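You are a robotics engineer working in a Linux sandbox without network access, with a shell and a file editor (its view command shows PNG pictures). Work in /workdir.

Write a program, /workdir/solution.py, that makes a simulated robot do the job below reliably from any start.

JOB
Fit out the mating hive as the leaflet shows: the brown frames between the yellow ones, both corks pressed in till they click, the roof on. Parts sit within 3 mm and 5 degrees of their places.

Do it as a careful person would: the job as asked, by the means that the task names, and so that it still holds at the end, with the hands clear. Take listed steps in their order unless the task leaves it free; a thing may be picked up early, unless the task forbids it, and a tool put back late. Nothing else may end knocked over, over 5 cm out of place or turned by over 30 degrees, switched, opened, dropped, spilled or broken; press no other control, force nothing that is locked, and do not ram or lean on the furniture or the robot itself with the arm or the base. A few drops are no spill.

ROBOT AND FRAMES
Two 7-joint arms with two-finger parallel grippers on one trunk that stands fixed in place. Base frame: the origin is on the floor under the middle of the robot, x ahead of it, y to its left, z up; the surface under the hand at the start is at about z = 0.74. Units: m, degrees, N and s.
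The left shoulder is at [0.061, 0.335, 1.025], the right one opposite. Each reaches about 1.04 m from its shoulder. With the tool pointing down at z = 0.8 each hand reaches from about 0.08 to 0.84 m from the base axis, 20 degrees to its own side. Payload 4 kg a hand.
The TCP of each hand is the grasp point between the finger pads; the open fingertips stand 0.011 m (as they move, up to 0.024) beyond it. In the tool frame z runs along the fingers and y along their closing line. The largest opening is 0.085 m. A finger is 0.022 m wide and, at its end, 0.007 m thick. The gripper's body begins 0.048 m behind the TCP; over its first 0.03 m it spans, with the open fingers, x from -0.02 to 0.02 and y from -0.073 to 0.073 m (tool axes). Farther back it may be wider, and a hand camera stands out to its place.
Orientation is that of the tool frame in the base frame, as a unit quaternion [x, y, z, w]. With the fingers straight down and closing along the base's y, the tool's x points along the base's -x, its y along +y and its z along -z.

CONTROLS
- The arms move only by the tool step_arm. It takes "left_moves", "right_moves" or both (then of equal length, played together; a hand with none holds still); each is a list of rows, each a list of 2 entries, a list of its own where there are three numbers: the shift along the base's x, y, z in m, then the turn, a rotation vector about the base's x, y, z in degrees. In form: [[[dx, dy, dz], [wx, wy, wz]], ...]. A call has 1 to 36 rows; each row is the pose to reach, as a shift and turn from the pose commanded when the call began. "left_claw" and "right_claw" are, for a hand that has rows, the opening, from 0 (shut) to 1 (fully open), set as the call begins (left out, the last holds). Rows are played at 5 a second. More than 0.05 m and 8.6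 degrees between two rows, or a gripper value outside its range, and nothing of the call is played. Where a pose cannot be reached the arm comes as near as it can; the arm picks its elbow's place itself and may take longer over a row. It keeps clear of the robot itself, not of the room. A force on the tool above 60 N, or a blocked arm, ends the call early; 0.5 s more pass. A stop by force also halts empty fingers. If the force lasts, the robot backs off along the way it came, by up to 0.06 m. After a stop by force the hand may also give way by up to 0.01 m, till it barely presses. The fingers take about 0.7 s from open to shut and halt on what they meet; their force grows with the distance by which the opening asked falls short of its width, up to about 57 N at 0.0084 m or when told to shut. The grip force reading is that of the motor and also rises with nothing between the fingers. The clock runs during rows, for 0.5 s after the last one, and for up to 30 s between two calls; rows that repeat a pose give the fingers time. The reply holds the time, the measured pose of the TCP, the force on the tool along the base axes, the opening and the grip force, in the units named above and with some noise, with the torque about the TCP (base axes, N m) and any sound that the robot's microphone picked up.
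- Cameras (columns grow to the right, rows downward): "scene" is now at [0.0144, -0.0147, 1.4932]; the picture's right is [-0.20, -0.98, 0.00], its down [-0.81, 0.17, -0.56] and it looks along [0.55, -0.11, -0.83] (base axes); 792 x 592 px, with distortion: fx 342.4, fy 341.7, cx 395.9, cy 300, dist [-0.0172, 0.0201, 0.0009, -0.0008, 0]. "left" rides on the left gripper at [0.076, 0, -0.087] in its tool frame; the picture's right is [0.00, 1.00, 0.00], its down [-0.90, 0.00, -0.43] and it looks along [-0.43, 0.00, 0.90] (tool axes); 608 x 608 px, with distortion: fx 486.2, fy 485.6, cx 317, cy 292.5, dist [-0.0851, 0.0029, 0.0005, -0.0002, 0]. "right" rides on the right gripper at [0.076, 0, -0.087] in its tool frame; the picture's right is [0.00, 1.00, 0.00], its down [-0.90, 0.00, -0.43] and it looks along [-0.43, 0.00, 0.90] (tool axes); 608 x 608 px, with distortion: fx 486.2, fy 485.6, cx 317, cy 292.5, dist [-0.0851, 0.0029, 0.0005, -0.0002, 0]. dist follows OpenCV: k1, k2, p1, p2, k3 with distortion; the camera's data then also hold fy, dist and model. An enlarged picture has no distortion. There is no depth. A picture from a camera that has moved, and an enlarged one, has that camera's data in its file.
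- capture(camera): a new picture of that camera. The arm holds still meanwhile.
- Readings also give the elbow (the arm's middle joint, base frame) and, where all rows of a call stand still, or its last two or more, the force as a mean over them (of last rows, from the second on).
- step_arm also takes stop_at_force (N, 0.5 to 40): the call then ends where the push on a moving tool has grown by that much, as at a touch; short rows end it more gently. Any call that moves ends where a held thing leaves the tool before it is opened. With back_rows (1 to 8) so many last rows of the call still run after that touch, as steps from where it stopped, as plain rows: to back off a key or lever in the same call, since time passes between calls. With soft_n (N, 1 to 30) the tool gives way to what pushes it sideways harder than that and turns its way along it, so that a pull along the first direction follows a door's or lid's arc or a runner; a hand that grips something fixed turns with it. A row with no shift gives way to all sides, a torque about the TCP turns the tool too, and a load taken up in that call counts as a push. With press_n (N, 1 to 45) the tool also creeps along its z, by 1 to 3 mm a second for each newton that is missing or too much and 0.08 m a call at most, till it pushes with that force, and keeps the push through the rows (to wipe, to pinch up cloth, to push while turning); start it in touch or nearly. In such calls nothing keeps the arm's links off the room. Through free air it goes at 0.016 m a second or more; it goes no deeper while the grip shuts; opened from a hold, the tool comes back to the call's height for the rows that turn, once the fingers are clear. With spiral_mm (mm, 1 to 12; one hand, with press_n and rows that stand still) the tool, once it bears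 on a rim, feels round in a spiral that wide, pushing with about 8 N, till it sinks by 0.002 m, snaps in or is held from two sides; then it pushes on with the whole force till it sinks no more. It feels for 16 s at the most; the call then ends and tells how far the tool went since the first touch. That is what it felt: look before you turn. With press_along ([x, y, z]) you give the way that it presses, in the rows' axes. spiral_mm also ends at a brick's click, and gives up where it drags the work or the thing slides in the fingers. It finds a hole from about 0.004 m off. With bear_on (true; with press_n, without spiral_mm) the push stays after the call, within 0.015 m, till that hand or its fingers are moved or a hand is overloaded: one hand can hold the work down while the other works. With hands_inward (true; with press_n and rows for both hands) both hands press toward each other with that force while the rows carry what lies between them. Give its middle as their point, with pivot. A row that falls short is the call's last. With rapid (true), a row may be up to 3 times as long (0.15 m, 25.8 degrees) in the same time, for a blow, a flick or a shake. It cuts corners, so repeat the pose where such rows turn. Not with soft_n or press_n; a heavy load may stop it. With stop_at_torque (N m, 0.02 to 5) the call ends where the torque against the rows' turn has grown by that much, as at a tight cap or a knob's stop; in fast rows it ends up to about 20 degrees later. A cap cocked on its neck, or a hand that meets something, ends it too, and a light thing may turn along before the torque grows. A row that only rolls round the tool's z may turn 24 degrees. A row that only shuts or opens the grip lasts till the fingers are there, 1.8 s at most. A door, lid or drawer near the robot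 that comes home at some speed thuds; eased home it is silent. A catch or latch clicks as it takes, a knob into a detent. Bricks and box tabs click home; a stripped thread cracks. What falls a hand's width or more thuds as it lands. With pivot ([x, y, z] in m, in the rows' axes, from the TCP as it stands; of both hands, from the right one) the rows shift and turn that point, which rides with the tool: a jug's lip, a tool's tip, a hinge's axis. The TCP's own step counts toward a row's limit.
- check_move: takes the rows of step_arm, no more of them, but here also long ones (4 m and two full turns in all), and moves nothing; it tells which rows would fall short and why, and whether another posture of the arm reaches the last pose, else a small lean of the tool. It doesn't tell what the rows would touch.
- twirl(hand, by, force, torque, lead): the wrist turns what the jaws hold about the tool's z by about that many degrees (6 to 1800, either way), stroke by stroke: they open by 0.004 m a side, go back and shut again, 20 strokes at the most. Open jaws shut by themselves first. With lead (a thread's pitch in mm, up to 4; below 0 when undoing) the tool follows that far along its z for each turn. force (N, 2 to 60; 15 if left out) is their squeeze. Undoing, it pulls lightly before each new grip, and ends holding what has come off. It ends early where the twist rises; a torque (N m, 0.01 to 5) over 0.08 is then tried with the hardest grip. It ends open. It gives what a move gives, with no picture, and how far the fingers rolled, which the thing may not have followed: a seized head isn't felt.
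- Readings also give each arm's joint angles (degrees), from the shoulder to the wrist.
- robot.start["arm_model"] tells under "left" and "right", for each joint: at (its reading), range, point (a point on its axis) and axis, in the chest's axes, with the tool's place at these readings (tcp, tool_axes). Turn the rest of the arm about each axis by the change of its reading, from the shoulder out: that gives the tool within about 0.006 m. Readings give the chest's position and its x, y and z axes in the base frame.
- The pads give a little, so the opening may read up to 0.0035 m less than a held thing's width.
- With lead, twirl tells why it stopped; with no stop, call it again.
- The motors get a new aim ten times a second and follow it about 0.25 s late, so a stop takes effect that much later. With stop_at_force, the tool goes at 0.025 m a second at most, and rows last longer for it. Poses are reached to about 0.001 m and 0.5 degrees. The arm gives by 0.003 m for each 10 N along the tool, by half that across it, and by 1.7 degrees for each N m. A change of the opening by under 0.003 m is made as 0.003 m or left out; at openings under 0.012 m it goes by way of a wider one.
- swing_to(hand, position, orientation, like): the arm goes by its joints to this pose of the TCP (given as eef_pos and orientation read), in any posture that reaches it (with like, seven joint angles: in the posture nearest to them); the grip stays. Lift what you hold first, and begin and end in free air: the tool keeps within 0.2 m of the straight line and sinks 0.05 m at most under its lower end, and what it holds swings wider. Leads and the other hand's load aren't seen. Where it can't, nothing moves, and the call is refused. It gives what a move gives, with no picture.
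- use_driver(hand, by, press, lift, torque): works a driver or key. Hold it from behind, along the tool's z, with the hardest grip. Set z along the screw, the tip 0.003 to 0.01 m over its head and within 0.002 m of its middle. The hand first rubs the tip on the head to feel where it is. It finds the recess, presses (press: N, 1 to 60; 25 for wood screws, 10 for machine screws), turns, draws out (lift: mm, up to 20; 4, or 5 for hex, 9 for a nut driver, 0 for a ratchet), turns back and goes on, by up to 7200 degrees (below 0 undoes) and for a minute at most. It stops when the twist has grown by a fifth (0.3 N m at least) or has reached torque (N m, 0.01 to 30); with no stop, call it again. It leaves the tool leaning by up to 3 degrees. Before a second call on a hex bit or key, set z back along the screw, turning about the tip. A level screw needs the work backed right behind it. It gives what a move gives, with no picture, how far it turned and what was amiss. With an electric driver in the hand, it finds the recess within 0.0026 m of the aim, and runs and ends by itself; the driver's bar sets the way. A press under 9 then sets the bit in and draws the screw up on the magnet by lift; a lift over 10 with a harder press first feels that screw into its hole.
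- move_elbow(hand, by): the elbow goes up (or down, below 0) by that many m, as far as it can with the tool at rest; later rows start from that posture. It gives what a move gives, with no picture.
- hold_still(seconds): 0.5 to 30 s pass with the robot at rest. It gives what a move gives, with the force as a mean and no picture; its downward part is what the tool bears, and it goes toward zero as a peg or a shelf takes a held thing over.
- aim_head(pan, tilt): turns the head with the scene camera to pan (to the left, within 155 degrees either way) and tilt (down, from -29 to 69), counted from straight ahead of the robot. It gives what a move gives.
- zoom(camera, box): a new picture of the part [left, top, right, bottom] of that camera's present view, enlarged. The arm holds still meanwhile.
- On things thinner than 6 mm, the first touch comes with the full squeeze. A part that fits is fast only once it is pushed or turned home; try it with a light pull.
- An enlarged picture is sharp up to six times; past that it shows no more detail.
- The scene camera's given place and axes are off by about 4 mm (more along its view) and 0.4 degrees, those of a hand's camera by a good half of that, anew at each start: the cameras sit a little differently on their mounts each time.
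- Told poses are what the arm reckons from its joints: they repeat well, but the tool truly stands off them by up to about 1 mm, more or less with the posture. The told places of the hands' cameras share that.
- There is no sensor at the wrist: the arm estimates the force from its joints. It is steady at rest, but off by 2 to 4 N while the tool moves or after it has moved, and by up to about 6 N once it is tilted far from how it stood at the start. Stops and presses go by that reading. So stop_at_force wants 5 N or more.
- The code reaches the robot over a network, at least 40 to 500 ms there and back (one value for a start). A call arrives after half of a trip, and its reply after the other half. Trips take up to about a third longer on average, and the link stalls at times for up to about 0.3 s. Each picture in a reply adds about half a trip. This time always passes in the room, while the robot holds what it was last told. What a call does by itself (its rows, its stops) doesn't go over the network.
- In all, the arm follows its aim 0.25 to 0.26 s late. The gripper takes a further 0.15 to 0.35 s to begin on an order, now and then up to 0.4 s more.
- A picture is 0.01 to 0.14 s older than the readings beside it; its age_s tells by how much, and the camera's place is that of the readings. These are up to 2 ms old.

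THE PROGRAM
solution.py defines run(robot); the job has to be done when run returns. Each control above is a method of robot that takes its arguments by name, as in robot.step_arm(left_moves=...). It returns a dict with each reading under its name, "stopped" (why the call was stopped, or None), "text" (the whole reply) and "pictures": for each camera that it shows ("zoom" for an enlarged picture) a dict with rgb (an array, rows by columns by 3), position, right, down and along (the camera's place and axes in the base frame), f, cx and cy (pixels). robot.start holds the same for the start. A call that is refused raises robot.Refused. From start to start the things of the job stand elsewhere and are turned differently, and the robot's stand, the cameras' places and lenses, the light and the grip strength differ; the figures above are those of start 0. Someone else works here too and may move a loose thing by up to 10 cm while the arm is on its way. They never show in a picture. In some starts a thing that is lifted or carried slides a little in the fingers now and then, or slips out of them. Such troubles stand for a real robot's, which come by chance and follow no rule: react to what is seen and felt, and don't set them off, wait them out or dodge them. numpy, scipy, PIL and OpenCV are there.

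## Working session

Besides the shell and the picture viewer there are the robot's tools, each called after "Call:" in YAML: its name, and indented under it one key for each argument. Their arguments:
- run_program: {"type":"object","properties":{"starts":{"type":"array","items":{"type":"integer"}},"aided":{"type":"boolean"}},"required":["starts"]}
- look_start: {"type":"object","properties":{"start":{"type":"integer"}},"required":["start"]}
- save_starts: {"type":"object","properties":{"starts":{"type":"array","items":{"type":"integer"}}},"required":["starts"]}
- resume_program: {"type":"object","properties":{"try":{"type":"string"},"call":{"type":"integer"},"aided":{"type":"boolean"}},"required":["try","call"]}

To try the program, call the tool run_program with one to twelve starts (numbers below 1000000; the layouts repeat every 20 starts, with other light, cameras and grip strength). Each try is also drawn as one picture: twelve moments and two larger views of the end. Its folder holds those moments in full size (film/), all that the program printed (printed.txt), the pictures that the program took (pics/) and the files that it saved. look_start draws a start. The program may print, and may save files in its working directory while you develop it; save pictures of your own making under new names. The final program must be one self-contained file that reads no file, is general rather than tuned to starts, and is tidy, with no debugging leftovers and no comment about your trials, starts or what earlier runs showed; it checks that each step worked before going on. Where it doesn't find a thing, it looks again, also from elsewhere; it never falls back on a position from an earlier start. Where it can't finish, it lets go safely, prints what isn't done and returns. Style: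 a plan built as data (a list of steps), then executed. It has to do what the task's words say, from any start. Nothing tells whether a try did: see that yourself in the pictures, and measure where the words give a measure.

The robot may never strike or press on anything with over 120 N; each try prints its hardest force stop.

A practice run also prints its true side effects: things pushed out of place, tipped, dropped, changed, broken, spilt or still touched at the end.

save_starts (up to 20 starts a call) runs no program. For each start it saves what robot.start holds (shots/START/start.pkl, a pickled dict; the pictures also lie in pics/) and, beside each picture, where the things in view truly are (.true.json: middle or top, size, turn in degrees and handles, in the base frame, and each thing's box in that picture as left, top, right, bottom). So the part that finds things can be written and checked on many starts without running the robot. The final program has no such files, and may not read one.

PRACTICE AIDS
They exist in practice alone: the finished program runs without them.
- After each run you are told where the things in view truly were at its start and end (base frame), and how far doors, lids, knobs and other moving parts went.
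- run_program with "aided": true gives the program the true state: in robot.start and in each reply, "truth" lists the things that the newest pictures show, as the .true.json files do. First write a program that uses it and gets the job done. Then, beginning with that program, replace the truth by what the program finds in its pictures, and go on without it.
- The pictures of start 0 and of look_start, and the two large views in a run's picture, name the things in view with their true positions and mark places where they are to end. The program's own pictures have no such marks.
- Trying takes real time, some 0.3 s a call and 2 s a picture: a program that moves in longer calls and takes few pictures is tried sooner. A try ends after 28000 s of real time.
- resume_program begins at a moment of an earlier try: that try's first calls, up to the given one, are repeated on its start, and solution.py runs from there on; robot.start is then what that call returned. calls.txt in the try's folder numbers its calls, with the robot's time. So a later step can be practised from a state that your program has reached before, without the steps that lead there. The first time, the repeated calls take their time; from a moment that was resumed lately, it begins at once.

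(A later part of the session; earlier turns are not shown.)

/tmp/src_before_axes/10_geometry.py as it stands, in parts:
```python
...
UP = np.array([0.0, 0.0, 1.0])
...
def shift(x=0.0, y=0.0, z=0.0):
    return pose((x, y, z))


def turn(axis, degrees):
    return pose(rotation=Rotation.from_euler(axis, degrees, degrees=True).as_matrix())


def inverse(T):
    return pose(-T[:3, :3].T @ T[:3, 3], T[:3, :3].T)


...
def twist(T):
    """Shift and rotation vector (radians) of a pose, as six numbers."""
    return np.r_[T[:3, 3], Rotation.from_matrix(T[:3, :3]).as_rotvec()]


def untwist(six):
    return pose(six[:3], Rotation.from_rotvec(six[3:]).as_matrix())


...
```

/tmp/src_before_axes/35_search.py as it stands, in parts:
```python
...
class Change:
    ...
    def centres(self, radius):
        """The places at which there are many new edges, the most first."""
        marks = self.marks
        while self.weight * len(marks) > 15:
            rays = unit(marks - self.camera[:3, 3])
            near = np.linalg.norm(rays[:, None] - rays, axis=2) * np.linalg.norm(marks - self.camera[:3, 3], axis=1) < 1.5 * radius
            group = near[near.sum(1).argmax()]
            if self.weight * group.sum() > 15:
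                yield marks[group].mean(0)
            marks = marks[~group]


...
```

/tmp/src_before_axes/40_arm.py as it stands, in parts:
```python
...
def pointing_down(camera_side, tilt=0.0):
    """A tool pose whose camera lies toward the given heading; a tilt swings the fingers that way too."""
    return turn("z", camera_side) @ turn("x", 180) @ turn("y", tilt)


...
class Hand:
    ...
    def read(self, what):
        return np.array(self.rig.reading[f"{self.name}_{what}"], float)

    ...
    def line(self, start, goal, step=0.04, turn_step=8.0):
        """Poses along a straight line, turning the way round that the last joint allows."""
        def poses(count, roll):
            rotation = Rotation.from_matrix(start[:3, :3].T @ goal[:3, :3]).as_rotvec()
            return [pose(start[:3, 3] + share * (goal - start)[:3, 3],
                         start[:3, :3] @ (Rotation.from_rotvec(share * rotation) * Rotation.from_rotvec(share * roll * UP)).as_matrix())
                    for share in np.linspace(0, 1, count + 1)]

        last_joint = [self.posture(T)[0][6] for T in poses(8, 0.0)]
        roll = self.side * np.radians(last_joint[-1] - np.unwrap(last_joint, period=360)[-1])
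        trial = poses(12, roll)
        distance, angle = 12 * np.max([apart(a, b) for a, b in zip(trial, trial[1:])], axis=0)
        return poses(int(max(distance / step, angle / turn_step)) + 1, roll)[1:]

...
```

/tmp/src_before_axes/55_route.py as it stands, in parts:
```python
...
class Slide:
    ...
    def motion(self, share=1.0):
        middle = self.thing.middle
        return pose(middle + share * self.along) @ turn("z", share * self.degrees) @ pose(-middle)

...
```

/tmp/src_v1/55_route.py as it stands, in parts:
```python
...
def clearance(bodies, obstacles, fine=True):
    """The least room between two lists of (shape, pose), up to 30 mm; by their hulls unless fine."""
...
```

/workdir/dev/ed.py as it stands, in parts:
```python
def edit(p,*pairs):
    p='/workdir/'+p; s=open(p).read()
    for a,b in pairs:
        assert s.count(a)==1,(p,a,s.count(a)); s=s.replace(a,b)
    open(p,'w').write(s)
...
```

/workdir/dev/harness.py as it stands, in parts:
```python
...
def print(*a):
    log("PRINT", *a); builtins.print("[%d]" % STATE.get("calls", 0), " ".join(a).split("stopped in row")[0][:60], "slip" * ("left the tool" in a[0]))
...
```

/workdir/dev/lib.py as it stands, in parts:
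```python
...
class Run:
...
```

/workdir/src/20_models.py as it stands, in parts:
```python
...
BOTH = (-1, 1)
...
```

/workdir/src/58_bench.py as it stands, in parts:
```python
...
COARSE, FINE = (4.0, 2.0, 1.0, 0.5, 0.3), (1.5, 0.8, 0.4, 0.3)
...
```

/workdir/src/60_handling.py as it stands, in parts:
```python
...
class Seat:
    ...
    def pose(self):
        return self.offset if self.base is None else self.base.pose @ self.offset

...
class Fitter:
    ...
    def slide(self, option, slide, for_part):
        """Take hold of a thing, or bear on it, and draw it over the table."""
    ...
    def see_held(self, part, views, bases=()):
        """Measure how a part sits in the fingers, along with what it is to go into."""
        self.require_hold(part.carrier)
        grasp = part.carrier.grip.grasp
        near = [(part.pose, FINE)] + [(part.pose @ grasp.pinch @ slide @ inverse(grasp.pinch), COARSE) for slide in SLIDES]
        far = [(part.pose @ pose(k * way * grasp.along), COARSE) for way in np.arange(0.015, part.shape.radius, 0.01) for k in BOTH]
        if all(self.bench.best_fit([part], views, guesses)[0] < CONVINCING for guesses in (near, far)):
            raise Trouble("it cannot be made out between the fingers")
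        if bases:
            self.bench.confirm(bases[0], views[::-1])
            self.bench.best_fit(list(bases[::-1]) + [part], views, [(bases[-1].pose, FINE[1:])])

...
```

```bash
cd /workdir && cat src/55_route.py; awk 'length>130{print FILENAME": "FNR": "length}' src/*.py
```

```text
# ---------------------------------------------------------------------------------------------
# Choosing hands, grasps and ways
# ---------------------------------------------------------------------------------------------

CARRYING_HEIGHT = TABLE + 0.15
HANDY_SPOT = np.array([0.4, 0.0])
MEETING_POINT = (0.42, 0.0, 1.04)
MEETING_TURNS = [turn("z", yaw) @ turn("y", pitch) for pitch in (0, -30, 30) for yaw in (0, 30, -30)]
DROPS = (2 * MM, 4 * MM, 6 * MM)
LETTING_GO = 4
SLIDE_LENGTHS, LEEWAY = (0.035, 0.07, 0.1), 0.04
STANDOFF = shift(z=-25 * MM)


@dataclass(eq=False)
class Option:
    """One hand and grasp for a part at one place.

    The hand comes down from `rise` above and goes the last bit along its fingers; in a snug place it goes straight
    up and down, and barely opens.  It treats the part as if it stood at `place @ alike`: turned so that it looks
    the same, or swivelled.
    """
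    hand: Hand
    grasp: Grasp
    part: Thing
    place: np.ndarray
    alike: np.ndarray
    rise: float = 0.0
    obstacles: list = ()
    snug: bool = False
    swivel: float = 0.0
    drop: float = 0.0
    setbacks: int = 0

    @property
    def tool(self):
        return self.place @ self.alike @ self.grasp.tool

    @property
    def hover(self):
        return self.tool if self.snug else self.tool @ STANDOFF

    @property
    def opening(self):
        """The gap (mm) with which the fingers come or go."""
        hold = self.grasp.hold
        return hold.width + (LETTING_GO if self.snug else hold.play + 0.55 * abs(self.swivel))

    @property
    def in_hand(self):
        """The part's pose in the tool's frame once the fingers have shut."""
        return inverse(self.grasp.askew(np.clip(self.swivel, -8, 8)) @ self.grasp.tool)

    def spans(self, gap):
        """Whether shut fingers that stand so far apart have the part between them."""
        hold = self.grasp.hold
        return not hold.squeeze or -min(2.5, hold.squeeze / 2) < gap / MM - hold.width < 2.5 + min(abs(self.swivel), 12) / 2

    @property
    def discredit(self):
        """A cost for mishaps with the part at this place, the more so with the hand placed as it is here."""
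        here = [mishap for mishap in self.part.mishaps if isinstance(mishap, Option)
                and np.linalg.norm(apply(mishap.place - self.place, self.part.shape.middle)) < 0.025]
        again = [mishap for mishap in here if mishap.hand is self.hand and is_near(mishap.tool, self.tool, 0.025, 25)]
        return (0 if self.snug else len(here)) + len(again) ** 2 / 2

    @cached_property
    def strain(self):
        tool = self.tool
        if lean(tool) > 72:
            return np.inf
        return (self.part.cost_of(self.grasp) + self.discredit + abs(self.swivel) / 15 + (max(lean(tool) - 15, 0) / 60) ** 2
                + max(self.hand.strain(raised(tool, height)) for height in (0, self.rise)))

    @cached_property
    def crowding(self):
        """A cost for the lack of room round the hand; infinite where it would strike something."""
        def room(T, obstacles=self.obstacles):
            return clearance(gripper(T, self.opening), obstacles)

        def cost(tight, enough):
            return 1.5 * max(0.0, 1 - tight / enough) ** 2

        hand, itself = gripper(self.tool, self.opening), [(self.part.shape, self.place)]
        floor = TABLE + (2 if self.grasp.hold.squeeze == np.inf else -1) * MM
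        if lowest(hand) < floor or lowest(hand[1:]) < TABLE + 6 * MM or clearance(hand[1:], itself) < 3 * MM:
            return np.inf
        tight = room(self.tool)
        if tight < 1 * MM and not self.snug:
            return np.inf
        above = min(room(raised(self.tool, height)) for height in (0.02, 0.05, 0.1))
        if not self.snug:
            above = min(above, *(room(raised(self.hover, height)) for height in (0.0, 0.04, 0.09)))
            if min(room(raised(self.hover, height), itself) for height in (0.015, 0.04, 0.07)) < 1 * MM:
                return np.inf
        tight = min(above, tight)
        if not self.snug or tight > 1 * MM:
            return cost(tight, 10 * MM) if tight > 1 * MM else np.inf
        self.drop = next((drop for drop in DROPS if room(raised(self.tool, drop)) > 0), DROPS[-1])
        tight = min(above, room(raised(self.tool, self.drop)))
        return self.drop / (8 * MM) + cost(tight, 3 * MM) if tight > -1.5 * MM else np.inf


@dataclass(eq=False)
class Carry:
    """One hand and grasp for a part in free air.  It counts as crowded unless it leads onward."""
    hand: Hand
    grasp: Grasp
    strain: float = 0.0
    onward: callable = bool

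    @cached_property
    def crowding(self):
        return 0.0 if self.onward(self) else np.inf


def options(part, place, hands, obstacles, grasps, rise=None, snug=False):
    """The ways to take a part from a pose or, given a rise, to put it there."""
    taking = rise is None
    rise = max(0.1, CARRYING_HEIGHT - lowest([(part.shape, place)])) if taking else rise
    found = [Option(hand, grasp, part, place, alike @ grasp.askew(swivel) if swivel else alike, rise, obstacles, snug, swivel)
             for hand, grasp, alike in itertools.product(hands, grasps, part.kind.turns)
             for swivel in (grasp.hold.swivels if taking else (0,))]
    return [option for option in found if option.strain < np.inf]


@dataclass(order=True)
class Route:
    """How a part is taken or is held, and what is done with it next."""
    cost: float = 20.0
    first: object = field(default=None, compare=False)
    then: object = field(default=None, compare=False)


def cheapest(firsts, thens, toll, to_beat, handing_over=False):
    """The best route from one of the first options to one of the others.  Room is worked out only where it may matter."""
    firsts, thens = (sorted(some, key=lambda option: option.strain) for some in (firsts, thens))
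    for first in firsts:
        for then in thens:
            cost = toll + first.strain + then.strain
            if cost >= to_beat.cost:
                break
            if handing_over:
                suits = first.hand is not then.hand and first.grasp.tool[:3, 2] @ then.grasp.tool[:3, 2] < 0.6
            else:
                suits = first.hand is then.hand and first.grasp is then.grasp
            if not suits:
                continue
            if first.crowding == np.inf:
                break
            cost += first.crowding + then.crowding
            if handing_over and cost < to_beat.cost:
                cost += awkwardness(first.hand, first.grasp, then.hand, then.grasp)
            to_beat = min(to_beat, Route(cost, first, then))
    return to_beat


def meeting(giver, held, taker, wanted, point):
    """The strain and the pose with which one hand offers a part to the other: both lean toward it, each from its side."""
    a, b = held.tool[:3, 2], wanted.tool[:3, 2]
    halfway = unit([a + b - 0.02 * held.tool[:3, 0], a - b])
    upright = pose(rotation=Rotation.align_vectors([(0, 0, -1), (0, -giver.side, 0)], halfway)[0].as_matrix())
    offers = []
    for number, variant in enumerate(MEETING_TURNS):
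        T = pose(point) @ variant @ upright @ pose(-wanted.pinch[:3, 3])
        strain = giver.strain(T @ held.tool @ STANDOFF) + taker.strain(T @ wanted.tool @ STANDOFF)
        if strain < np.inf:
            strain += sum(max(hand.strain(T @ grasp.tool @ shift(z=-back)) for back in (0, 0.08))
                          for hand, grasp in ((giver, held), (taker, wanted)))
        offers.append((strain / 2 + 0.3 * np.sqrt(number), number, T))
    return min(offers)[::2]


@lru_cache(maxsize=None)
def awkwardness(giver, held, taker, wanted):
    """A cost for passing a part from one grasp to another; infinite where the hands would touch."""
    room = min(clearance(gripper(held.tool, held.hold.width + held.hold.play * giving),
                         gripper(wanted.tool, wanted.hold.width + wanted.hold.play * (not giving))) for giving in (0, 1))
    if room < 1 * MM:
        return np.inf
    return meeting(giver, held, taker, wanted, MEETING_POINT)[0] + max(0.0, 1 - room / (8 * MM))


def meeting_place(giver, held, taker, wanted, part, obstacles):
    """Where a part changes hands: low, and over free table if the arms allow."""
    def cost(point):
        strain, T = meeting(giver, held, taker, wanted, point)
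        bodies = [(part.shape, T)] + gripper(T @ held.tool, 60) + gripper(T @ wanted.tool, 60)
        if strain == np.inf or lowest(bodies) < TABLE + 0.05 or clearance(bodies, obstacles, fine=False) < 29 * MM:
            return np.inf, T
        below = min(shape.hull_distance(apply(inverse(U), [(*point[:2], TABLE + 0.01)]))[0] for shape, U in obstacles)
        return strain + 4 * (point[2] - TABLE) + 8 * max(0.0, 0.12 - below) + np.linalg.norm(point[:2] - part.middle[:2]), T

    points = itertools.product((0.38, 0.45, 0.52), (-0.16, -0.08, 0.0, 0.08, 0.16), (0.88, 0.96, 1.04, 1.1))
    least, T = min((cost(np.array(point)) for point in points), key=lambda offer: offer[0])
    return T if least < np.inf else meeting(giver, held, taker, wanted, MEETING_POINT)[1]


def outside(area, point):
    """How far a point lies beyond the part of the table that is in use."""
    return (area[:, :2] @ point[:2] + area[:, 2]).max()


def free_spots(part, attitude, obstacles, area):
    """Poses on the table, well apart, at which there is room for a part in an attitude; the handiest first."""
    spots = [np.array((x, y)) for x in np.arange(0.26, 0.72, 0.02) for y in np.arange(-0.5, 0.5, 0.02)
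             if outside(area, (x, y)) < 0.02]
    given = []
    for spot in sorted(spots, key=lambda spot: np.linalg.norm(spot - HANDY_SPOT) + np.linalg.norm(spot - part.middle[:2]) / 2):
        T = shift(*spot, TABLE) @ attitude
        if all(np.linalg.norm(spot - other) > 0.08 for other in given):
            if clearance([(part.shape, T)], obstacles, fine=False) > 22 * MM:
                given.append(spot)
                yield T


def route(part, hands, obstacles, area):
    """The best way to bring a part to its seat: by one hand, from hand to hand, or by way of the table.

    If there is none, it is at least taken out of its spot, to be laid down in a better one.
    """
    def passes_on(carry):
        return cheapest([Carry(carry.hand, carry.grasp)], puts, 0.0, Route(5.0), handing_over=True).then

    kind = part.kind
    puts = options(part, part.seat.pose, hands, obstacles, kind.grasps, part.seat.way_in[0][2] * MM, snug=True)
    if part.held:
        takes = [Carry(part.carrier, part.carrier.grip.grasp)]
    else:
        takes = options(part, part.pose, hands, obstacles, kind.all_grasps)
    easiest = next((take for take in sorted(takes, key=lambda take: take.strain) if take.crowding < np.inf), None)
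    if easiest is None:
        return Route()
    best = cheapest(takes, puts, 0.0, Route() if part.held else Route(18.0, easiest, easiest))
    best = cheapest(takes, puts, 3.0, best, handing_over=True)
    if kind.stands and best.cost > 3.5:
        stops = []
        for yaw in range(0, kind.symmetry or 1, 45):
            for spot in itertools.islice(free_spots(part, turn("z", yaw), obstacles, area), 4):
                if cheapest(options(part, spot, hands, obstacles, kind.grasps), puts, 0.0, Route(2.5)).then:
                    stops += options(part, spot, hands, obstacles, kind.all_grasps, 0.06)
        best = cheapest(takes, stops, 3.5, best)
        best = cheapest(takes, stops, 7.0, best, handing_over=True)
    if best.cost > 7.0:
        carries = [Carry(hand, grasp, part.cost_of(grasp), passes_on) for hand in hands for grasp in kind.all_grasps]
        best = cheapest(takes, carries, 7.0, best, handing_over=True)
    return best


@dataclass
class Slide:
    """A move of a thing over the table: a shift, and a turn about its middle."""
    thing: Thing
    along: np.ndarray
    degrees: float = 0.0

    def motion(self, share=1.0):
        middle = self.thing.middle
        return pose(middle + share * self.along) @ turn("z", share * self.degrees) @ pose(-middle)

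    def best_option(self, hands, obstacles, load):
        """The hand and grasp that suit this slide best, or None.  The load is what the thing bears."""
        def cost(option):
            if (option.place @ option.alike)[2, :3] @ unit(option.grasp.hold.toward) > -0.75 or option.crowding == np.inf:
                return np.inf
            tools = [self.motion(share) @ option.tool for share in np.linspace(0, 1, 7)]
            strain = max(option.hand.strain(T) for T in tools + [raised(tools[-1], 0.08)])
            if strain == np.inf or min(clearance(gripper(T, option.opening), obstacles) for T in tools[2::2]) < 5 * MM:
                return np.inf
            return option.strain + option.crowding + strain

        thing = self.thing
        grasps = [grasp for hold in thing.kind.drags for grasp in hold.grasps()] or thing.kind.grasps
        offers = [(cost(option), option) for option in options(thing, thing.pose, hands, obstacles + load, grasps)]
        least, option = min(offers, key=lambda offer: offer[0], default=(np.inf, None))
        return option if least < 12 else None


def slides(part, things, farthest):
    """The slides that may let a hand get at a part, each with a cost: of the part itself, or of a neighbour."""
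    if part.carrier is None and part.kind.drags:
        inward = heading(HANDY_SPOT - part.middle[:2])
        for length, degrees in itertools.product((0.0,) + SLIDE_LENGTHS + (0.16,), (0, 45, -45, 90, -90, 135, -135)):
            for turned in range(-135, 181, 45) if length else (0,) if degrees else ():
                cost = 20 * length + abs(degrees) / 90 + abs(turned) / 180
                yield cost, Slide(part, length * turn("z", inward + turned)[:3, 0], degrees)
    for thing in things:
        if thing.flat and thing.kind.holds and thing.shape.hull_distance(apply(inverse(thing.pose), part.middle[None]))[0] < 0.2:
            for length, turned in itertools.product(SLIDE_LENGTHS, (0, 25, -25, 50, -50, 75, -75, 100, -100)):
                along = length * turn("z", heading(thing.middle - part.middle) + turned)[:3, 0]
                if thing.seat or np.linalg.norm(thing.slid + along) <= farthest:
                    yield 1 + 30 * length + abs(turned) / 200, Slide(thing, along)


def make_room(part, hands, things, laden, area, farthest):
    """The best slide after which a part has a route, with the option for making it."""
    best = Route()
    for toll, slide in sorted(slides(part, things, farthest), key=lambda offer: offer[0]):
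        if best.cost < toll + 7:
            break
        thing = slide.thing
        if outside(area, thing.middle + slide.along) > max(0.02, outside(area, thing.middle)):
            continue
        rest = placed(other for other in things if thing not in other.stack)
        load = placed(other for other in things + [part] if thing in other.stack[1:])
        beside = rest + placed([part] if thing is not part else [])
        start, shape = thing.offset, laden(thing)
        end = settled(thing.shape, slide.motion() @ start)
        room = [clearance([(shape, T)], beside, fine=False) for T in [slide.motion(s) @ start for s in np.linspace(0, 1, 5)] + [end]]
        if min(room[1:]) < min(room[0], 6 * MM) - 1 * MM or not (option := slide.best_option(hands, rest, load)):
            continue
        thing.offset = end
        cost = route(part, hands, placed(things), area).cost + toll + option.discredit
        thing.offset = start
        best = min(best, Route(cost, option, slide))
    return best


def way(hand, goal, load, obstacles):
    """Stops that lead to a goal: straight up, across at a height that clears everything, and straight down.

    The crossing is straight where the arm allows that.
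    """
    def room(T):
        bodies = gripper(T, hand.gap / MM) + [(shape, T @ offset) for shape, offset in load]
        return min(lowest(bodies) - TABLE, clearance(bodies, obstacles, fine=False))

    def lifted(T, height):
        T = raised(T, max(0.0, height - T[2, 3]))
        inward = shift(*unit(np.r_[(hand.shoulder - T[:3, 3])[:2], 0]) * 0.02)
        for _ in range(6):
            T = inward @ T if hand.strain(T) == np.inf else T
        return T

    start = hand.aim
    for margin, height in itertools.product((20 * MM, 6 * MM), np.arange(min(start[2, 3], goal[2, 3]), 1.22, 0.03)):
        first, last = lifted(start, height), lifted(goal, height)
        crossing, stops = hand.line(first, last, 0.03, 12), [last]
        if not all(map(hand.reaches, crossing)):
            crossing = stops = [raised(T, max(0.0, height - T[2, 3])) for T in hand.arc(first, last)]
        if hand.reaches(last) and all(room(T) > margin for T in [first] + crossing):
            return [first, *stops, goal]
    raise Trouble(f"no clear way for the {hand.name} hand")
src/35_search.py: 106: 131
src/40_arm.py: 115: 136
src/55_route.py: 311: 133
src/60_handling.py: 242: 132
```

```bash
cd /workdir && sed -n 106p src/35_search.py && cat > /tmp/e.py <<'EOF'
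exec(open('dev/ed.py').read())
edit('src/35_search.py',('''            near = np.linalg.norm(rays[:, None] - rays, axis=2) * np.linalg.norm(marks - self.camera[:3, 3], axis=1) < 1.5 * radius
''','''            ranges = np.linalg.norm(marks - self.camera[:3, 3], axis=1)
            near = np.linalg.norm(rays[:, None] - rays, axis=2) * ranges < 1.5 * radius
'''))
edit('src/40_arm.py',('''            rotation = Rotation.from_matrix(start[:3, :3].T @ goal[:3, :3]).as_rotvec()
            return [pose(start[:3, 3] + share * (goal - start)[:3, 3],
                         start[:3, :3] @ (Rotation.from_rotvec(share * rotation) * Rotation.from_rotvec(share * roll * UP)).as_matrix())
                    for share in np.linspace(0, 1, count + 1)]
''','''            whole = twist(inverse(start) @ goal)
            return [start @ untwist(share * whole) @ turn("z", share * roll) for share in np.linspace(0, 1, count + 1)]
'''),('''        roll = self.side * np.radians(last_joint[-1] - np.unwrap(last_joint, period=360)[-1])''',
'''        roll = self.side * (last_joint[-1] - np.unwrap(last_joint, period=360)[-1])'''))
edit('src/55_route.py',('''        room = [clearance([(shape, T)], beside, fine=False) for T in [slide.motion(s) @ start for s in np.linspace(0, 1, 5)] + [end]]
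''','''        passed = [slide.motion(share) @ start for share in np.linspace(0, 1, 5)] + [end]
        room = [clearance([(shape, T)], beside, fine=False) for T in passed]
'''))
edit('src/60_handling.py',('''        far = [(part.pose @ pose(k * way * grasp.along), COARSE) for way in np.arange(0.015, part.shape.radius, 0.01) for k in BOTH]
''','''        far = [(part.pose @ pose(k * by * grasp.along), COARSE)
               for by in np.arange(0.015, part.shape.radius, 0.01) for k in BOTH]
'''))
EOF
python3 /tmp/e.py; cat > /tmp/b.py <<'EOF'
exec(open('/workdir/dev/lib.py').read())
R=Run('030_start315'); h=R.rig.hands[0]
src=open('/tmp/src_before_axes/40_arm.py').read(); ns=dict(globals()); exec(src,ns); old=ns['Hand'].line
rng=np.random.default_rng(0); w=0
for i in range(300):
    a,b=[shift(*rng.uniform((0.3,-0.2,0.8),(0.7,0.5,1.1)))@pointing_down(rng.uniform(-180,180),rng.uniform(-40,40)) for _ in range(2)]
    A,B=old(h,a,b),h.line(a,b); assert len(A)==len(B); w=max(w,np.abs(np.array(A)-np.array(B)).max())
print(w)
EOF
OMP_NUM_THREADS=1 python3 /tmp/b.py 2>&1 | tail -3; ./build.sh
```

```text
            near = np.linalg.norm(rays[:, None] - rays, axis=2) * np.linalg.norm(marks - self.camera[:3, 3], axis=1) < 1.5 * radius
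1.7763568394002505e-15
2701 solution.py
```

Call:
run_program:
  starts: [320,321,322,323,324,325,326,327,328,329,330,331]
  aided: true

```text
start 320: the program ran to its end; ended at 863 s after 452 calls; force stops 0; side effects: none; picture: runs/031_start320/film.png
truly, at the start (base frame, m): mating hive middle [0.568, -0.096, 0.802], turned -79.0 degrees; foundation frame middle [0.558, 0.211, 0.811], turned -82.0 degrees; comb frame middle [0.545, 0.31, 0.811], turned -82.0 degrees; comb frame middle [0.552, 0.261, 0.811], turned -82.0 degrees; foundation frame middle [0.565, 0.162, 0.811], turned -82.0 degrees; queen grid middle [0.571, 0.121, 0.807], turned -82.0 degrees; syrup feeder middle [0.383, 0.233, 0.79], turned 30.0 degrees; feeder float middle [0.387, -0.025, 0.791], turned 116.0 degrees; entrance gate middle [0.79, 0.121, 0.745], turned 0.0 degrees; crown board middle [0.641, -0.402, 0.752], turned -90.0 degrees; hive roof middle [0.434, -0.433, 0.781], turned -96.0 degrees; feed hole cork middle [0.393, -0.147, 0.751], turned -79.0 degrees; feed hole cork middle [0.328, -0.165, 0.751], turned -86.0 degrees; gate rest middle [0.41, 0.065, 0.753], turned -90.0 degrees; frame holder middle [0.557, 0.221, 0.802], turned -82.0 degrees
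truly, at the end (base frame, m): mating hive middle [0.568, -0.096, 0.802], turned -79.0 degrees; entrance gate middle [0.495, -0.08, 0.783], turned -79.0 degrees; crown board middle [0.584, -0.093, 0.876], turned -79.0 degrees; hive roof middle [0.584, -0.093, 0.895], turned 101.0 degrees; feed hole cork middle [0.569, -0.015, 0.876], turned -145.0 degrees
[452] The hive is fitted out.

start 321: the program ran to its end; ended at 926 s after 459 calls; force stops 0; side effects: none; picture: runs/031_start321/film.png
truly, at the start (base frame, m): mating hive middle [0.454, -0.032, 0.802], turned -83.0 degrees; foundation frame middle [0.564, 0.249, 0.811], turned -86.0 degrees; comb frame middle [0.557, 0.349, 0.811], turned -86.0 degrees; comb frame middle [0.561, 0.299, 0.811], turned -86.0 degrees; foundation frame middle [0.568, 0.2, 0.811], turned -86.0 degrees; queen grid middle [0.571, 0.158, 0.807], turned -86.0 degrees; syrup feeder middle [0.481, 0.492, 0.79], turned -91.0 degrees; feeder float middle [0.343, 0.391, 0.791], turned 136.0 degrees; entrance gate middle [0.374, 0.28, 0.745], turned -69.0 degrees; crown board middle [0.665, -0.368, 0.752], turned 83.0 degrees; hive roof middle [0.377, -0.335, 0.781], turned -102.0 degrees; feed hole cork middle [0.29, 0.012, 0.751], turned -106.0 degrees; feed hole cork middle [0.303, -0.088, 0.751], turned 44.0 degrees; frame holder middle [0.564, 0.259, 0.802], turned -86.0 degrees; gate rest middle [0.36, 0.165, 0.753], turned -90.0 degrees
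truly, at the end (base frame, m): mating hive middle [0.455, -0.031, 0.802], turned -83.0 degrees; entrance gate middle [0.383, -0.01, 0.783], turned -83.0 degrees; crown board middle [0.471, -0.03, 0.876], turned -84.0 degrees; hive roof middle [0.471, -0.029, 0.895], turned -83.0 degrees; feed hole cork middle [0.462, 0.048, 0.876], turned 110.0 degrees; feed hole cork middle [0.479, -0.109, 0.876], turned 61.0 degrees
[459] The hive is fitted out.

start 322: the program ran to its end; ended at 1088 s after 522 calls; force stops 0; side effects: none; picture: runs/031_start322/film.png
truly, at the start (base frame, m): mating hive middle [0.612, 0.02, 0.802], turned -100.0 degrees; foundation frame middle [0.685, 0.354, 0.811], turned -96.0 degrees; comb frame middle [0.695, 0.454, 0.811], turned -96.0 degrees; comb frame middle [0.69, 0.404, 0.811], turned -96.0 degrees; foundation frame middle [0.68, 0.304, 0.811], turned -96.0 degrees; queen grid middle [0.676, 0.263, 0.807], turned -96.0 degrees; syrup feeder middle [0.52, 0.361, 0.79], turned -112.0 degrees; feeder float middle [0.409, 0.355, 0.791], turned -121.0 degrees; entrance gate middle [0.426, 0.122, 0.745], turned -67.0 degrees; crown board middle [0.692, -0.302, 0.752], turned 81.0 degrees; hive roof middle [0.472, -0.299, 0.781], turned -96.0 degrees; feed hole cork middle [0.447, 0.025, 0.751], turned -58.0 degrees; feed hole cork middle [0.448, -0.102, 0.751], turned -84.0 degrees
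truly, at the end (base frame, m): mating hive middle [0.612, 0.021, 0.802], turned -100.0 degrees; entrance gate middle [0.55, 0.062, 0.783], turned -100.0 degrees; crown board middle [0.629, 0.018, 0.876], turned 80.0 degrees; hive roof middle [0.629, 0.019, 0.895], turned -100.0 degrees; feed hole cork middle [0.643, 0.096, 0.876], turned -64.0 degrees
[100] queen grid: the left hand was stopped on its way up ( slip
[478] roof: the right hand was stopped on its way up ( slip
[522] The hive is fitted out.

start 323: the program ran to its end; ended at 874 s after 459 calls; force stops 0; side effects: none; picture: runs/031_start323/film.png
truly, at the start (base frame, m): mating hive middle [0.451, -0.072, 0.802], turned -91.0 degrees; foundation frame middle [0.593, 0.232, 0.811], turned -87.0 degrees; comb frame middle [0.587, 0.332, 0.811], turned -87.0 degrees; comb frame middle [0.59, 0.282, 0.811], turned -87.0 degrees; foundation frame middle [0.596, 0.182, 0.811], turned -87.0 degrees; queen grid middle [0.599, 0.14, 0.807], turned -87.0 degrees; syrup feeder middle [0.327, 0.403, 0.79], turned 151.0 degrees; feeder float middle [0.359, 0.244, 0.791], turned 109.0 degrees; entrance gate middle [0.296, -0.014, 0.745], turned 148.0 degrees; crown board middle [0.712, -0.339, 0.752], turned -180.0 degrees; hive roof middle [0.36, -0.377, 0.781], turned -90.0 degrees; feed hole cork middle [0.276, -0.085, 0.751], turned -83.0 degrees; feed hole cork middle [0.301, -0.185, 0.751], turned -121.0 degrees; gate rest middle [0.36, 0.115, 0.753], turned -90.0 degrees; frame holder middle [0.593, 0.242, 0.802], turned -87.0 degrees; leaflet middle [0.819, 0.001, 0.873], turned -85.0 degrees
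truly, at the end (base frame, m): mating hive middle [0.451, -0.072, 0.802], turned -91.0 degrees; entrance gate middle [0.383, -0.04, 0.783], turned -91.0 degrees; crown board middle [0.468, -0.072, 0.876], turned -91.0 degrees; hive roof middle [0.468, -0.072, 0.895], turned 88.0 degrees; feed hole cork middle [0.47, 0.007, 0.876], turned 7.0 degrees
[459] The hive is fitted out.

start 324: the program ran to its end; ended at 1368 s after 619 calls; force stops 0; side effects: none; picture: runs/031_start324/film.png
truly, at the start (base frame, m): mating hive middle [0.516, 0.011, 0.802], turned -92.0 degrees; foundation frame middle [0.624, 0.28, 0.811], turned -105.0 degrees; comb frame middle [0.649, 0.377, 0.811], turned -105.0 degrees; comb frame middle [0.637, 0.329, 0.811], turned -105.0 degrees; foundation frame middle [0.611, 0.232, 0.811], turned -105.0 degrees; queen grid middle [0.601, 0.192, 0.807], turned -105.0 degrees; syrup feeder middle [0.408, 0.302, 0.79], turned -9.0 degrees; feeder float middle [0.375, 0.404, 0.791], turned -83.0 degrees; entrance gate middle [0.343, 0.069, 0.745], turned -99.0 degrees; crown board middle [0.6, -0.387, 0.752], turned -90.0 degrees; hive roof middle [0.401, -0.297, 0.781], turned -98.0 degrees; feed hole cork middle [0.342, -0.027, 0.751], turned 35.0 degrees; feed hole cork middle [0.341, -0.107, 0.751], turned 119.0 degrees; frame holder middle [0.626, 0.29, 0.802], turned -105.0 degrees; gate rest middle [0.36, 0.165, 0.753], turned -90.0 degrees; leaflet middle [0.829, -0.093, 0.873], turned -84.0 degrees
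truly, at the end (base frame, m): mating hive middle [0.516, 0.011, 0.802], turned -92.0 degrees; entrance gate middle [0.448, 0.042, 0.783], turned -92.0 degrees; crown board middle [0.533, 0.01, 0.876], turned -91.0 degrees; hive roof middle [0.533, 0.01, 0.895], turned -91.0 degrees; feed hole cork middle [0.535, 0.089, 0.876], turned 124.0 degrees; feed hole cork middle [0.531, -0.069, 0.876], turned -114.0 degrees
[188] first brown frame: the left hand did not get where it should slip
[272] second brown frame: the left hand was stopped on its way up  slip
[299] second brown frame: the left hand did not get where it shoul slip
[340] second brown frame: the second brown frame is not where it w 
[423] second yellow frame: the left hand did not get where it shou slip
[439] second yellow frame: no hand can bring it to its place 
[619] The hive is fitted out.

start 325: the program ran to its end; ended at 936 s after 505 calls; force stops 0; side effects: none; picture: runs/031_start325/film.png
truly, at the start (base frame, m): mating hive middle [0.557, 0.032, 0.802], turned -98.0 degrees; foundation frame middle [0.585, 0.351, 0.811], turned -90.0 degrees; comb frame middle [0.585, 0.451, 0.811], turned -90.0 degrees; comb frame middle [0.585, 0.401, 0.811], turned -90.0 degrees; foundation frame middle [0.585, 0.301, 0.811], turned -90.0 degrees; queen grid middle [0.585, 0.259, 0.807], turned -90.0 degrees; syrup feeder middle [0.42, 0.408, 0.79], turned 97.0 degrees; feeder float middle [0.713, 0.208, 0.791], turned 166.0 degrees; entrance gate middle [0.31, 0.216, 0.745], turned -146.0 degrees; crown board middle [0.639, -0.245, 0.752], turned 72.0 degrees; hive roof middle [0.42, -0.305, 0.781], turned -89.0 degrees; feed hole cork middle [0.339, 0.107, 0.751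], turned -113.0 degrees; feed hole cork middle [0.408, 0.029, 0.751], turned -128.0 degrees; gate rest middle [0.41, 0.215, 0.753], turned -90.0 degrees; frame holder middle [0.585, 0.361, 0.802], turned -90.0 degrees
truly, at the end (base frame, m): mating hive middle [0.557, 0.032, 0.802], turned -98.0 degrees; syrup feeder middle [0.562, -0.048, 0.802], turned -98.0 degrees; feeder float middle [0.562, -0.048, 0.807], turned 82.0 degrees; entrance gate middle [0.494, 0.071, 0.783], turned -98.0 degrees; crown board middle [0.574, 0.03, 0.876], turned -98.0 degrees; hive roof middle [0.574, 0.03, 0.895], turned -98.0 degrees; feed hole cork middle [0.585, 0.108, 0.876], turned -91.0 degrees; feed hole cork middle [0.562, -0.048, 0.876], turned -167.0 degrees
[319] crown board: the crown board is not where it was 
[505] The hive is fitted out.

start 326: the program ran to its end; ended at 872 s after 455 calls; force stops 0; side effects: none; picture: runs/031_start326/film.png
truly, at the start (base frame, m): mating hive middle [0.482, -0.115, 0.802], turned -92.0 degrees; foundation frame middle [0.601, 0.194, 0.811], turned -117.0 degrees; comb frame middle [0.646, 0.283, 0.811], turned -117.0 degrees; comb frame middle [0.623, 0.238, 0.811], turned -117.0 degrees; foundation frame middle [0.578, 0.149, 0.811], turned -117.0 degrees; queen grid middle [0.559, 0.112, 0.807], turned -117.0 degrees; syrup feeder middle [0.402, 0.257, 0.79], turned 176.0 degrees; feeder float middle [0.308, -0.024, 0.791], turned 124.0 degrees; entrance gate middle [0.329, 0.158, 0.745], turned -81.0 degrees; crown board middle [0.731, -0.439, 0.752], turned 2.0 degrees; hive roof middle [0.403, -0.413, 0.781], turned -78.0 degrees; feed hole cork middle [0.327, -0.155, 0.751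], turned -113.0 degrees; feed hole cork middle [0.322, -0.215, 0.751], turned 134.0 degrees; gate rest middle [0.36, 0.065, 0.753], turned -90.0 degrees; frame holder middle [0.605, 0.203, 0.802], turned -117.0 degrees; leaflet middle [0.836, -0.104, 0.873], turned -90.0 degrees
truly, at the end (base frame, m): mating hive middle [0.483, -0.114, 0.802], turned -92.0 degrees; entrance gate middle [0.415, -0.082, 0.783], turned -92.0 degrees; crown board middle [0.499, -0.115, 0.876], turned 88.0 degrees; hive roof middle [0.499, -0.115, 0.895], turned 88.0 degrees; feed hole cork middle [0.496, -0.194, 0.876], turned -84.0 degrees; feed hole cork middle [0.502, -0.036, 0.876], turned -58.0 degrees
[455] The hive is fitted out.

start 327: the program ran to its end; ended at 1073 s after 233 calls; force stops 0; side effects: mh gate on the floor; picture: runs/031_start327/film.png
truly, at the start (base frame, m): mating hive middle [0.506, -0.144, 0.802], turned -89.0 degrees; foundation frame middle [0.621, 0.143, 0.811], turned -80.0 degrees; comb frame middle [0.604, 0.242, 0.811], turned -80.0 degrees; comb frame middle [0.612, 0.193, 0.811], turned -80.0 degrees; foundation frame middle [0.629, 0.094, 0.811], turned -80.0 degrees; queen grid middle [0.636, 0.053, 0.807], turned -80.0 degrees; syrup feeder middle [0.462, 0.222, 0.79], turned 18.0 degrees; feeder float middle [0.302, 0.188, 0.791], turned 113.0 degrees; entrance gate middle [0.337, 0.302, 0.745], turned 134.0 degrees; crown board middle [0.667, -0.476, 0.752], turned -72.0 degrees; hive roof middle [0.36, -0.441, 0.781], turned -90.0 degrees; feed hole cork middle [0.367, -0.05, 0.751], turned -65.0 degrees; feed hole cork middle [0.365, -0.169, 0.751], turned -86.0 degrees; gate rest middle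 [0.36, 0.065, 0.753], turned -90.0 degrees; frame holder middle [0.619, 0.153, 0.802], turned -80.0 degrees
truly, at the end (base frame, m): mating hive middle [0.506, -0.144, 0.802], turned -89.0 degrees; foundation frame middle [0.621, 0.143, 0.811], turned -80.0 degrees; comb frame middle [0.604, 0.242, 0.811], turned -80.0 degrees; comb frame middle [0.612, 0.193, 0.811], turned -80.0 degrees; foundation frame middle [0.629, 0.094, 0.811], turned -80.0 degrees; queen grid middle [0.636, 0.053, 0.807], turned -80.0 degrees; syrup feeder middle [0.462, 0.222, 0.79], turned 18.0 degrees; feeder float middle [0.302, 0.188, 0.791], turned 113.0 degrees; entrance gate middle [-0.066, 0.36, 0.005], turned -132.0 degrees; crown board middle [0.667, -0.476, 0.752], turned -72.0 degrees; hive roof middle [0.36, -0.441, 0.781], turned -90.0 degrees; feed hole cork middle [0.367, -0.05, 0.751], turned -65.0 degrees; feed hole cork middle [0.365, -0.169, 0.751], turned -86.0 degrees
[87] entrance gate: the left hand did not get where it should ( slip
[160] entrance gate: the entrance gate is nowhere to be seen 
[231] entrance gate: the entrance gate is nowhere to be seen 
[233] Not done: entrance gate, queen grid, feeder, float, first br

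start 328: the program ran to its end; ended at 1216 s after 563 calls; force stops 0; side effects: none; picture: runs/031_start328/film.png
truly, at the start (base frame, m): mating hive middle [0.511, -0.135, 0.802], turned -78.0 degrees; foundation frame middle [0.57, 0.157, 0.811], turned -84.0 degrees; comb frame middle [0.56, 0.257, 0.811], turned -84.0 degrees; comb frame middle [0.565, 0.207, 0.811], turned -84.0 degrees; foundation frame middle [0.575, 0.107, 0.811], turned -84.0 degrees; queen grid middle [0.579, 0.066, 0.807], turned -84.0 degrees; syrup feeder middle [0.562, 0.349, 0.79], turned 85.0 degrees; feeder float middle [0.372, 0.39, 0.791], turned -172.0 degrees; entrance gate middle [0.423, 0.249, 0.745], turned -106.0 degrees; crown board middle [0.617, -0.484, 0.752], turned 81.0 degrees; hive roof middle [0.366, -0.465, 0.781], turned 86.0 degrees; feed hole cork middle [0.314, -0.165, 0.751], turned -179.0 degrees; feed hole cork middle [0.34, -0.248, 0.751], turned 20.0 degrees; frame holder middle [0.569, 0.167, 0.802], turned -84.0 degrees; gate rest middle [0.36, 0.065, 0.753], turned -90.0 degrees; leaflet middle [0.835, -0.139, 0.873], turned -92.0 degrees
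truly, at the end (base frame, m): mating hive middle [0.511, -0.135, 0.802], turned -78.0 degrees; entrance gate middle [0.438, -0.12, 0.783], turned -78.0 degrees; crown board middle [0.527, -0.132, 0.876], turned -78.0 degrees; hive roof middle [0.527, -0.132, 0.895], turned -78.0 degrees; feed hole cork middle [0.511, -0.054, 0.876], turned 123.0 degrees
[137] feeder: the left hand was stopped on its way up ( slip
[162] feeder: the feeder is not where it was 
[187] feeder: the feeder is not where it was 
[563] The hive is fitted out.

start 329: the program ran to its end; ended at 1024 s after 444 calls; force stops 0; side effects: none; picture: runs/031_start329/film.png
truly, at the start (base frame, m): mating hive middle [0.538, -0.049, 0.802], turned -87.0 degrees; foundation frame middle [0.516, 0.211, 0.811], turned -86.0 degrees; comb frame middle [0.509, 0.311, 0.811], turned -86.0 degrees; comb frame middle [0.512, 0.261, 0.811], turned -86.0 degrees; foundation frame middle [0.519, 0.161, 0.811], turned -86.0 degrees; queen grid middle [0.522, 0.12, 0.807], turned -86.0 degrees; syrup feeder middle [0.346, 0.23, 0.79], turned -32.0 degrees; feeder float middle [0.26, 0.262, 0.791], turned 180.0 degrees; entrance gate middle [0.272, 0.118, 0.745], turned 38.0 degrees; crown board middle [0.606, -0.402, 0.752], turned -105.0 degrees; hive roof middle [0.353, -0.343, 0.781], turned -89.0 degrees; feed hole cork middle [0.395, -0.012, 0.751], turned -85.0 degrees; feed hole cork middle [0.409, -0.111, 0.751], turned -173.0 degrees; frame holder middle [0.515, 0.221, 0.802], turned -86.0 degrees; gate rest middle [0.36, 0.115, 0.753], turned -90.0 degrees
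truly, at the end (base frame, m): mating hive middle [0.538, -0.049, 0.802], turned -87.0 degrees; entrance gate middle [0.468, -0.023, 0.783], turned -87.0 degrees; crown board middle [0.555, -0.049, 0.876], turned 93.0 degrees; hive roof middle [0.554, -0.048, 0.895], turned -87.0 degrees; feed hole cork middle [0.551, 0.03, 0.876], turned 68.0 degrees; feed hole cork middle [0.559, -0.128, 0.876], turned 60.0 degrees
[444] The hive is fitted out.

start 330: the program ran to its end; ended at 1030 s after 517 calls; force stops 0; side effects: none; picture: runs/031_start330/film.png
truly, at the start (base frame, m): mating hive middle [0.563, -0.069, 0.802], turned -90.0 degrees; foundation frame middle [0.688, 0.199, 0.811], turned -80.0 degrees; comb frame middle [0.671, 0.298, 0.811], turned -80.0 degrees; comb frame middle [0.679, 0.249, 0.811], turned -80.0 degrees; foundation frame middle [0.697, 0.15, 0.811], turned -80.0 degrees; queen grid middle [0.704, 0.109, 0.807], turned -80.0 degrees; syrup feeder middle [0.458, 0.222, 0.79], turned -66.0 degrees; feeder float middle [0.414, 0.03, 0.791], turned -43.0 degrees; entrance gate middle [0.753, -0.08, 0.745], turned 104.0 degrees; crown board middle [0.864, -0.345, 0.752], turned 167.0 degrees; hive roof middle [0.46, -0.351, 0.781], turned -90.0 degrees; feed hole cork middle [0.42, -0.066, 0.751], turned 131.0 degrees; feed hole cork middle [0.403, -0.154, 0.751], turned -99.0 degrees; gate rest middle [0.46, 0.115, 0.753], turned -90.0 degrees; frame holder middle [0.686, 0.209, 0.802], turned -80.0 degrees
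truly, at the end (base frame, m): mating hive middle [0.563, -0.069, 0.802], turned -90.0 degrees; entrance gate middle [0.495, -0.039, 0.783], turned -90.0 degrees; crown board middle [0.579, -0.069, 0.876], turned -90.0 degrees; hive roof middle [0.58, -0.069, 0.895], turned 90.0 degrees; feed hole cork middle [0.579, 0.01, 0.876], turned 101.0 degrees; feed hole cork middle [0.579, -0.148, 0.876], turned -8.0 degrees
[92] entrance gate: the left hand did not get where it should ( slip
[147] entrance gate: it slipped out of the fingers 
[517] The hive is fitted out.

start 331: the program ran to its end; ended at 967 s after 467 calls; force stops 0; side effects: none; picture: runs/031_start331/film.png
truly, at the start (base frame, m): mating hive middle [0.427, 0.097, 0.802], turned -89.0 degrees; foundation frame middle [0.534, 0.357, 0.811], turned -100.0 degrees; comb frame middle [0.551, 0.456, 0.811], turned -100.0 degrees; comb frame middle [0.542, 0.406, 0.811], turned -100.0 degrees; foundation frame middle [0.525, 0.308, 0.811], turned -100.0 degrees; queen grid middle [0.518, 0.267, 0.807], turned -100.0 degrees; syrup feeder middle [0.354, 0.568, 0.79], turned -22.0 degrees; feeder float middle [0.278, 0.349, 0.791], turned -41.0 degrees; entrance gate middle [0.277, 0.154, 0.745], turned -125.0 degrees; crown board middle [0.642, -0.15, 0.752], turned -175.0 degrees; hive roof middle [0.314, -0.238, 0.781], turned -95.0 degrees; feed hole cork middle [0.233, 0.07, 0.751], turned -75.0 degrees; feed hole cork middle [0.287, -0.008, 0.751], turned -82.0 degrees; frame holder middle [0.535, 0.367, 0.802], turned -100.0 degrees; gate rest middle [0.31, 0.265, 0.753], turned -90.0 degrees
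truly, at the end (base frame, m): mating hive middle [0.428, 0.098, 0.802], turned -89.0 degrees; entrance gate middle [0.359, 0.127, 0.783], turned -89.0 degrees; hive roof middle [0.444, 0.098, 0.895], turned -89.0 degrees
[177] float: the float is not where it was 
[467] The hive is fitted out.
```

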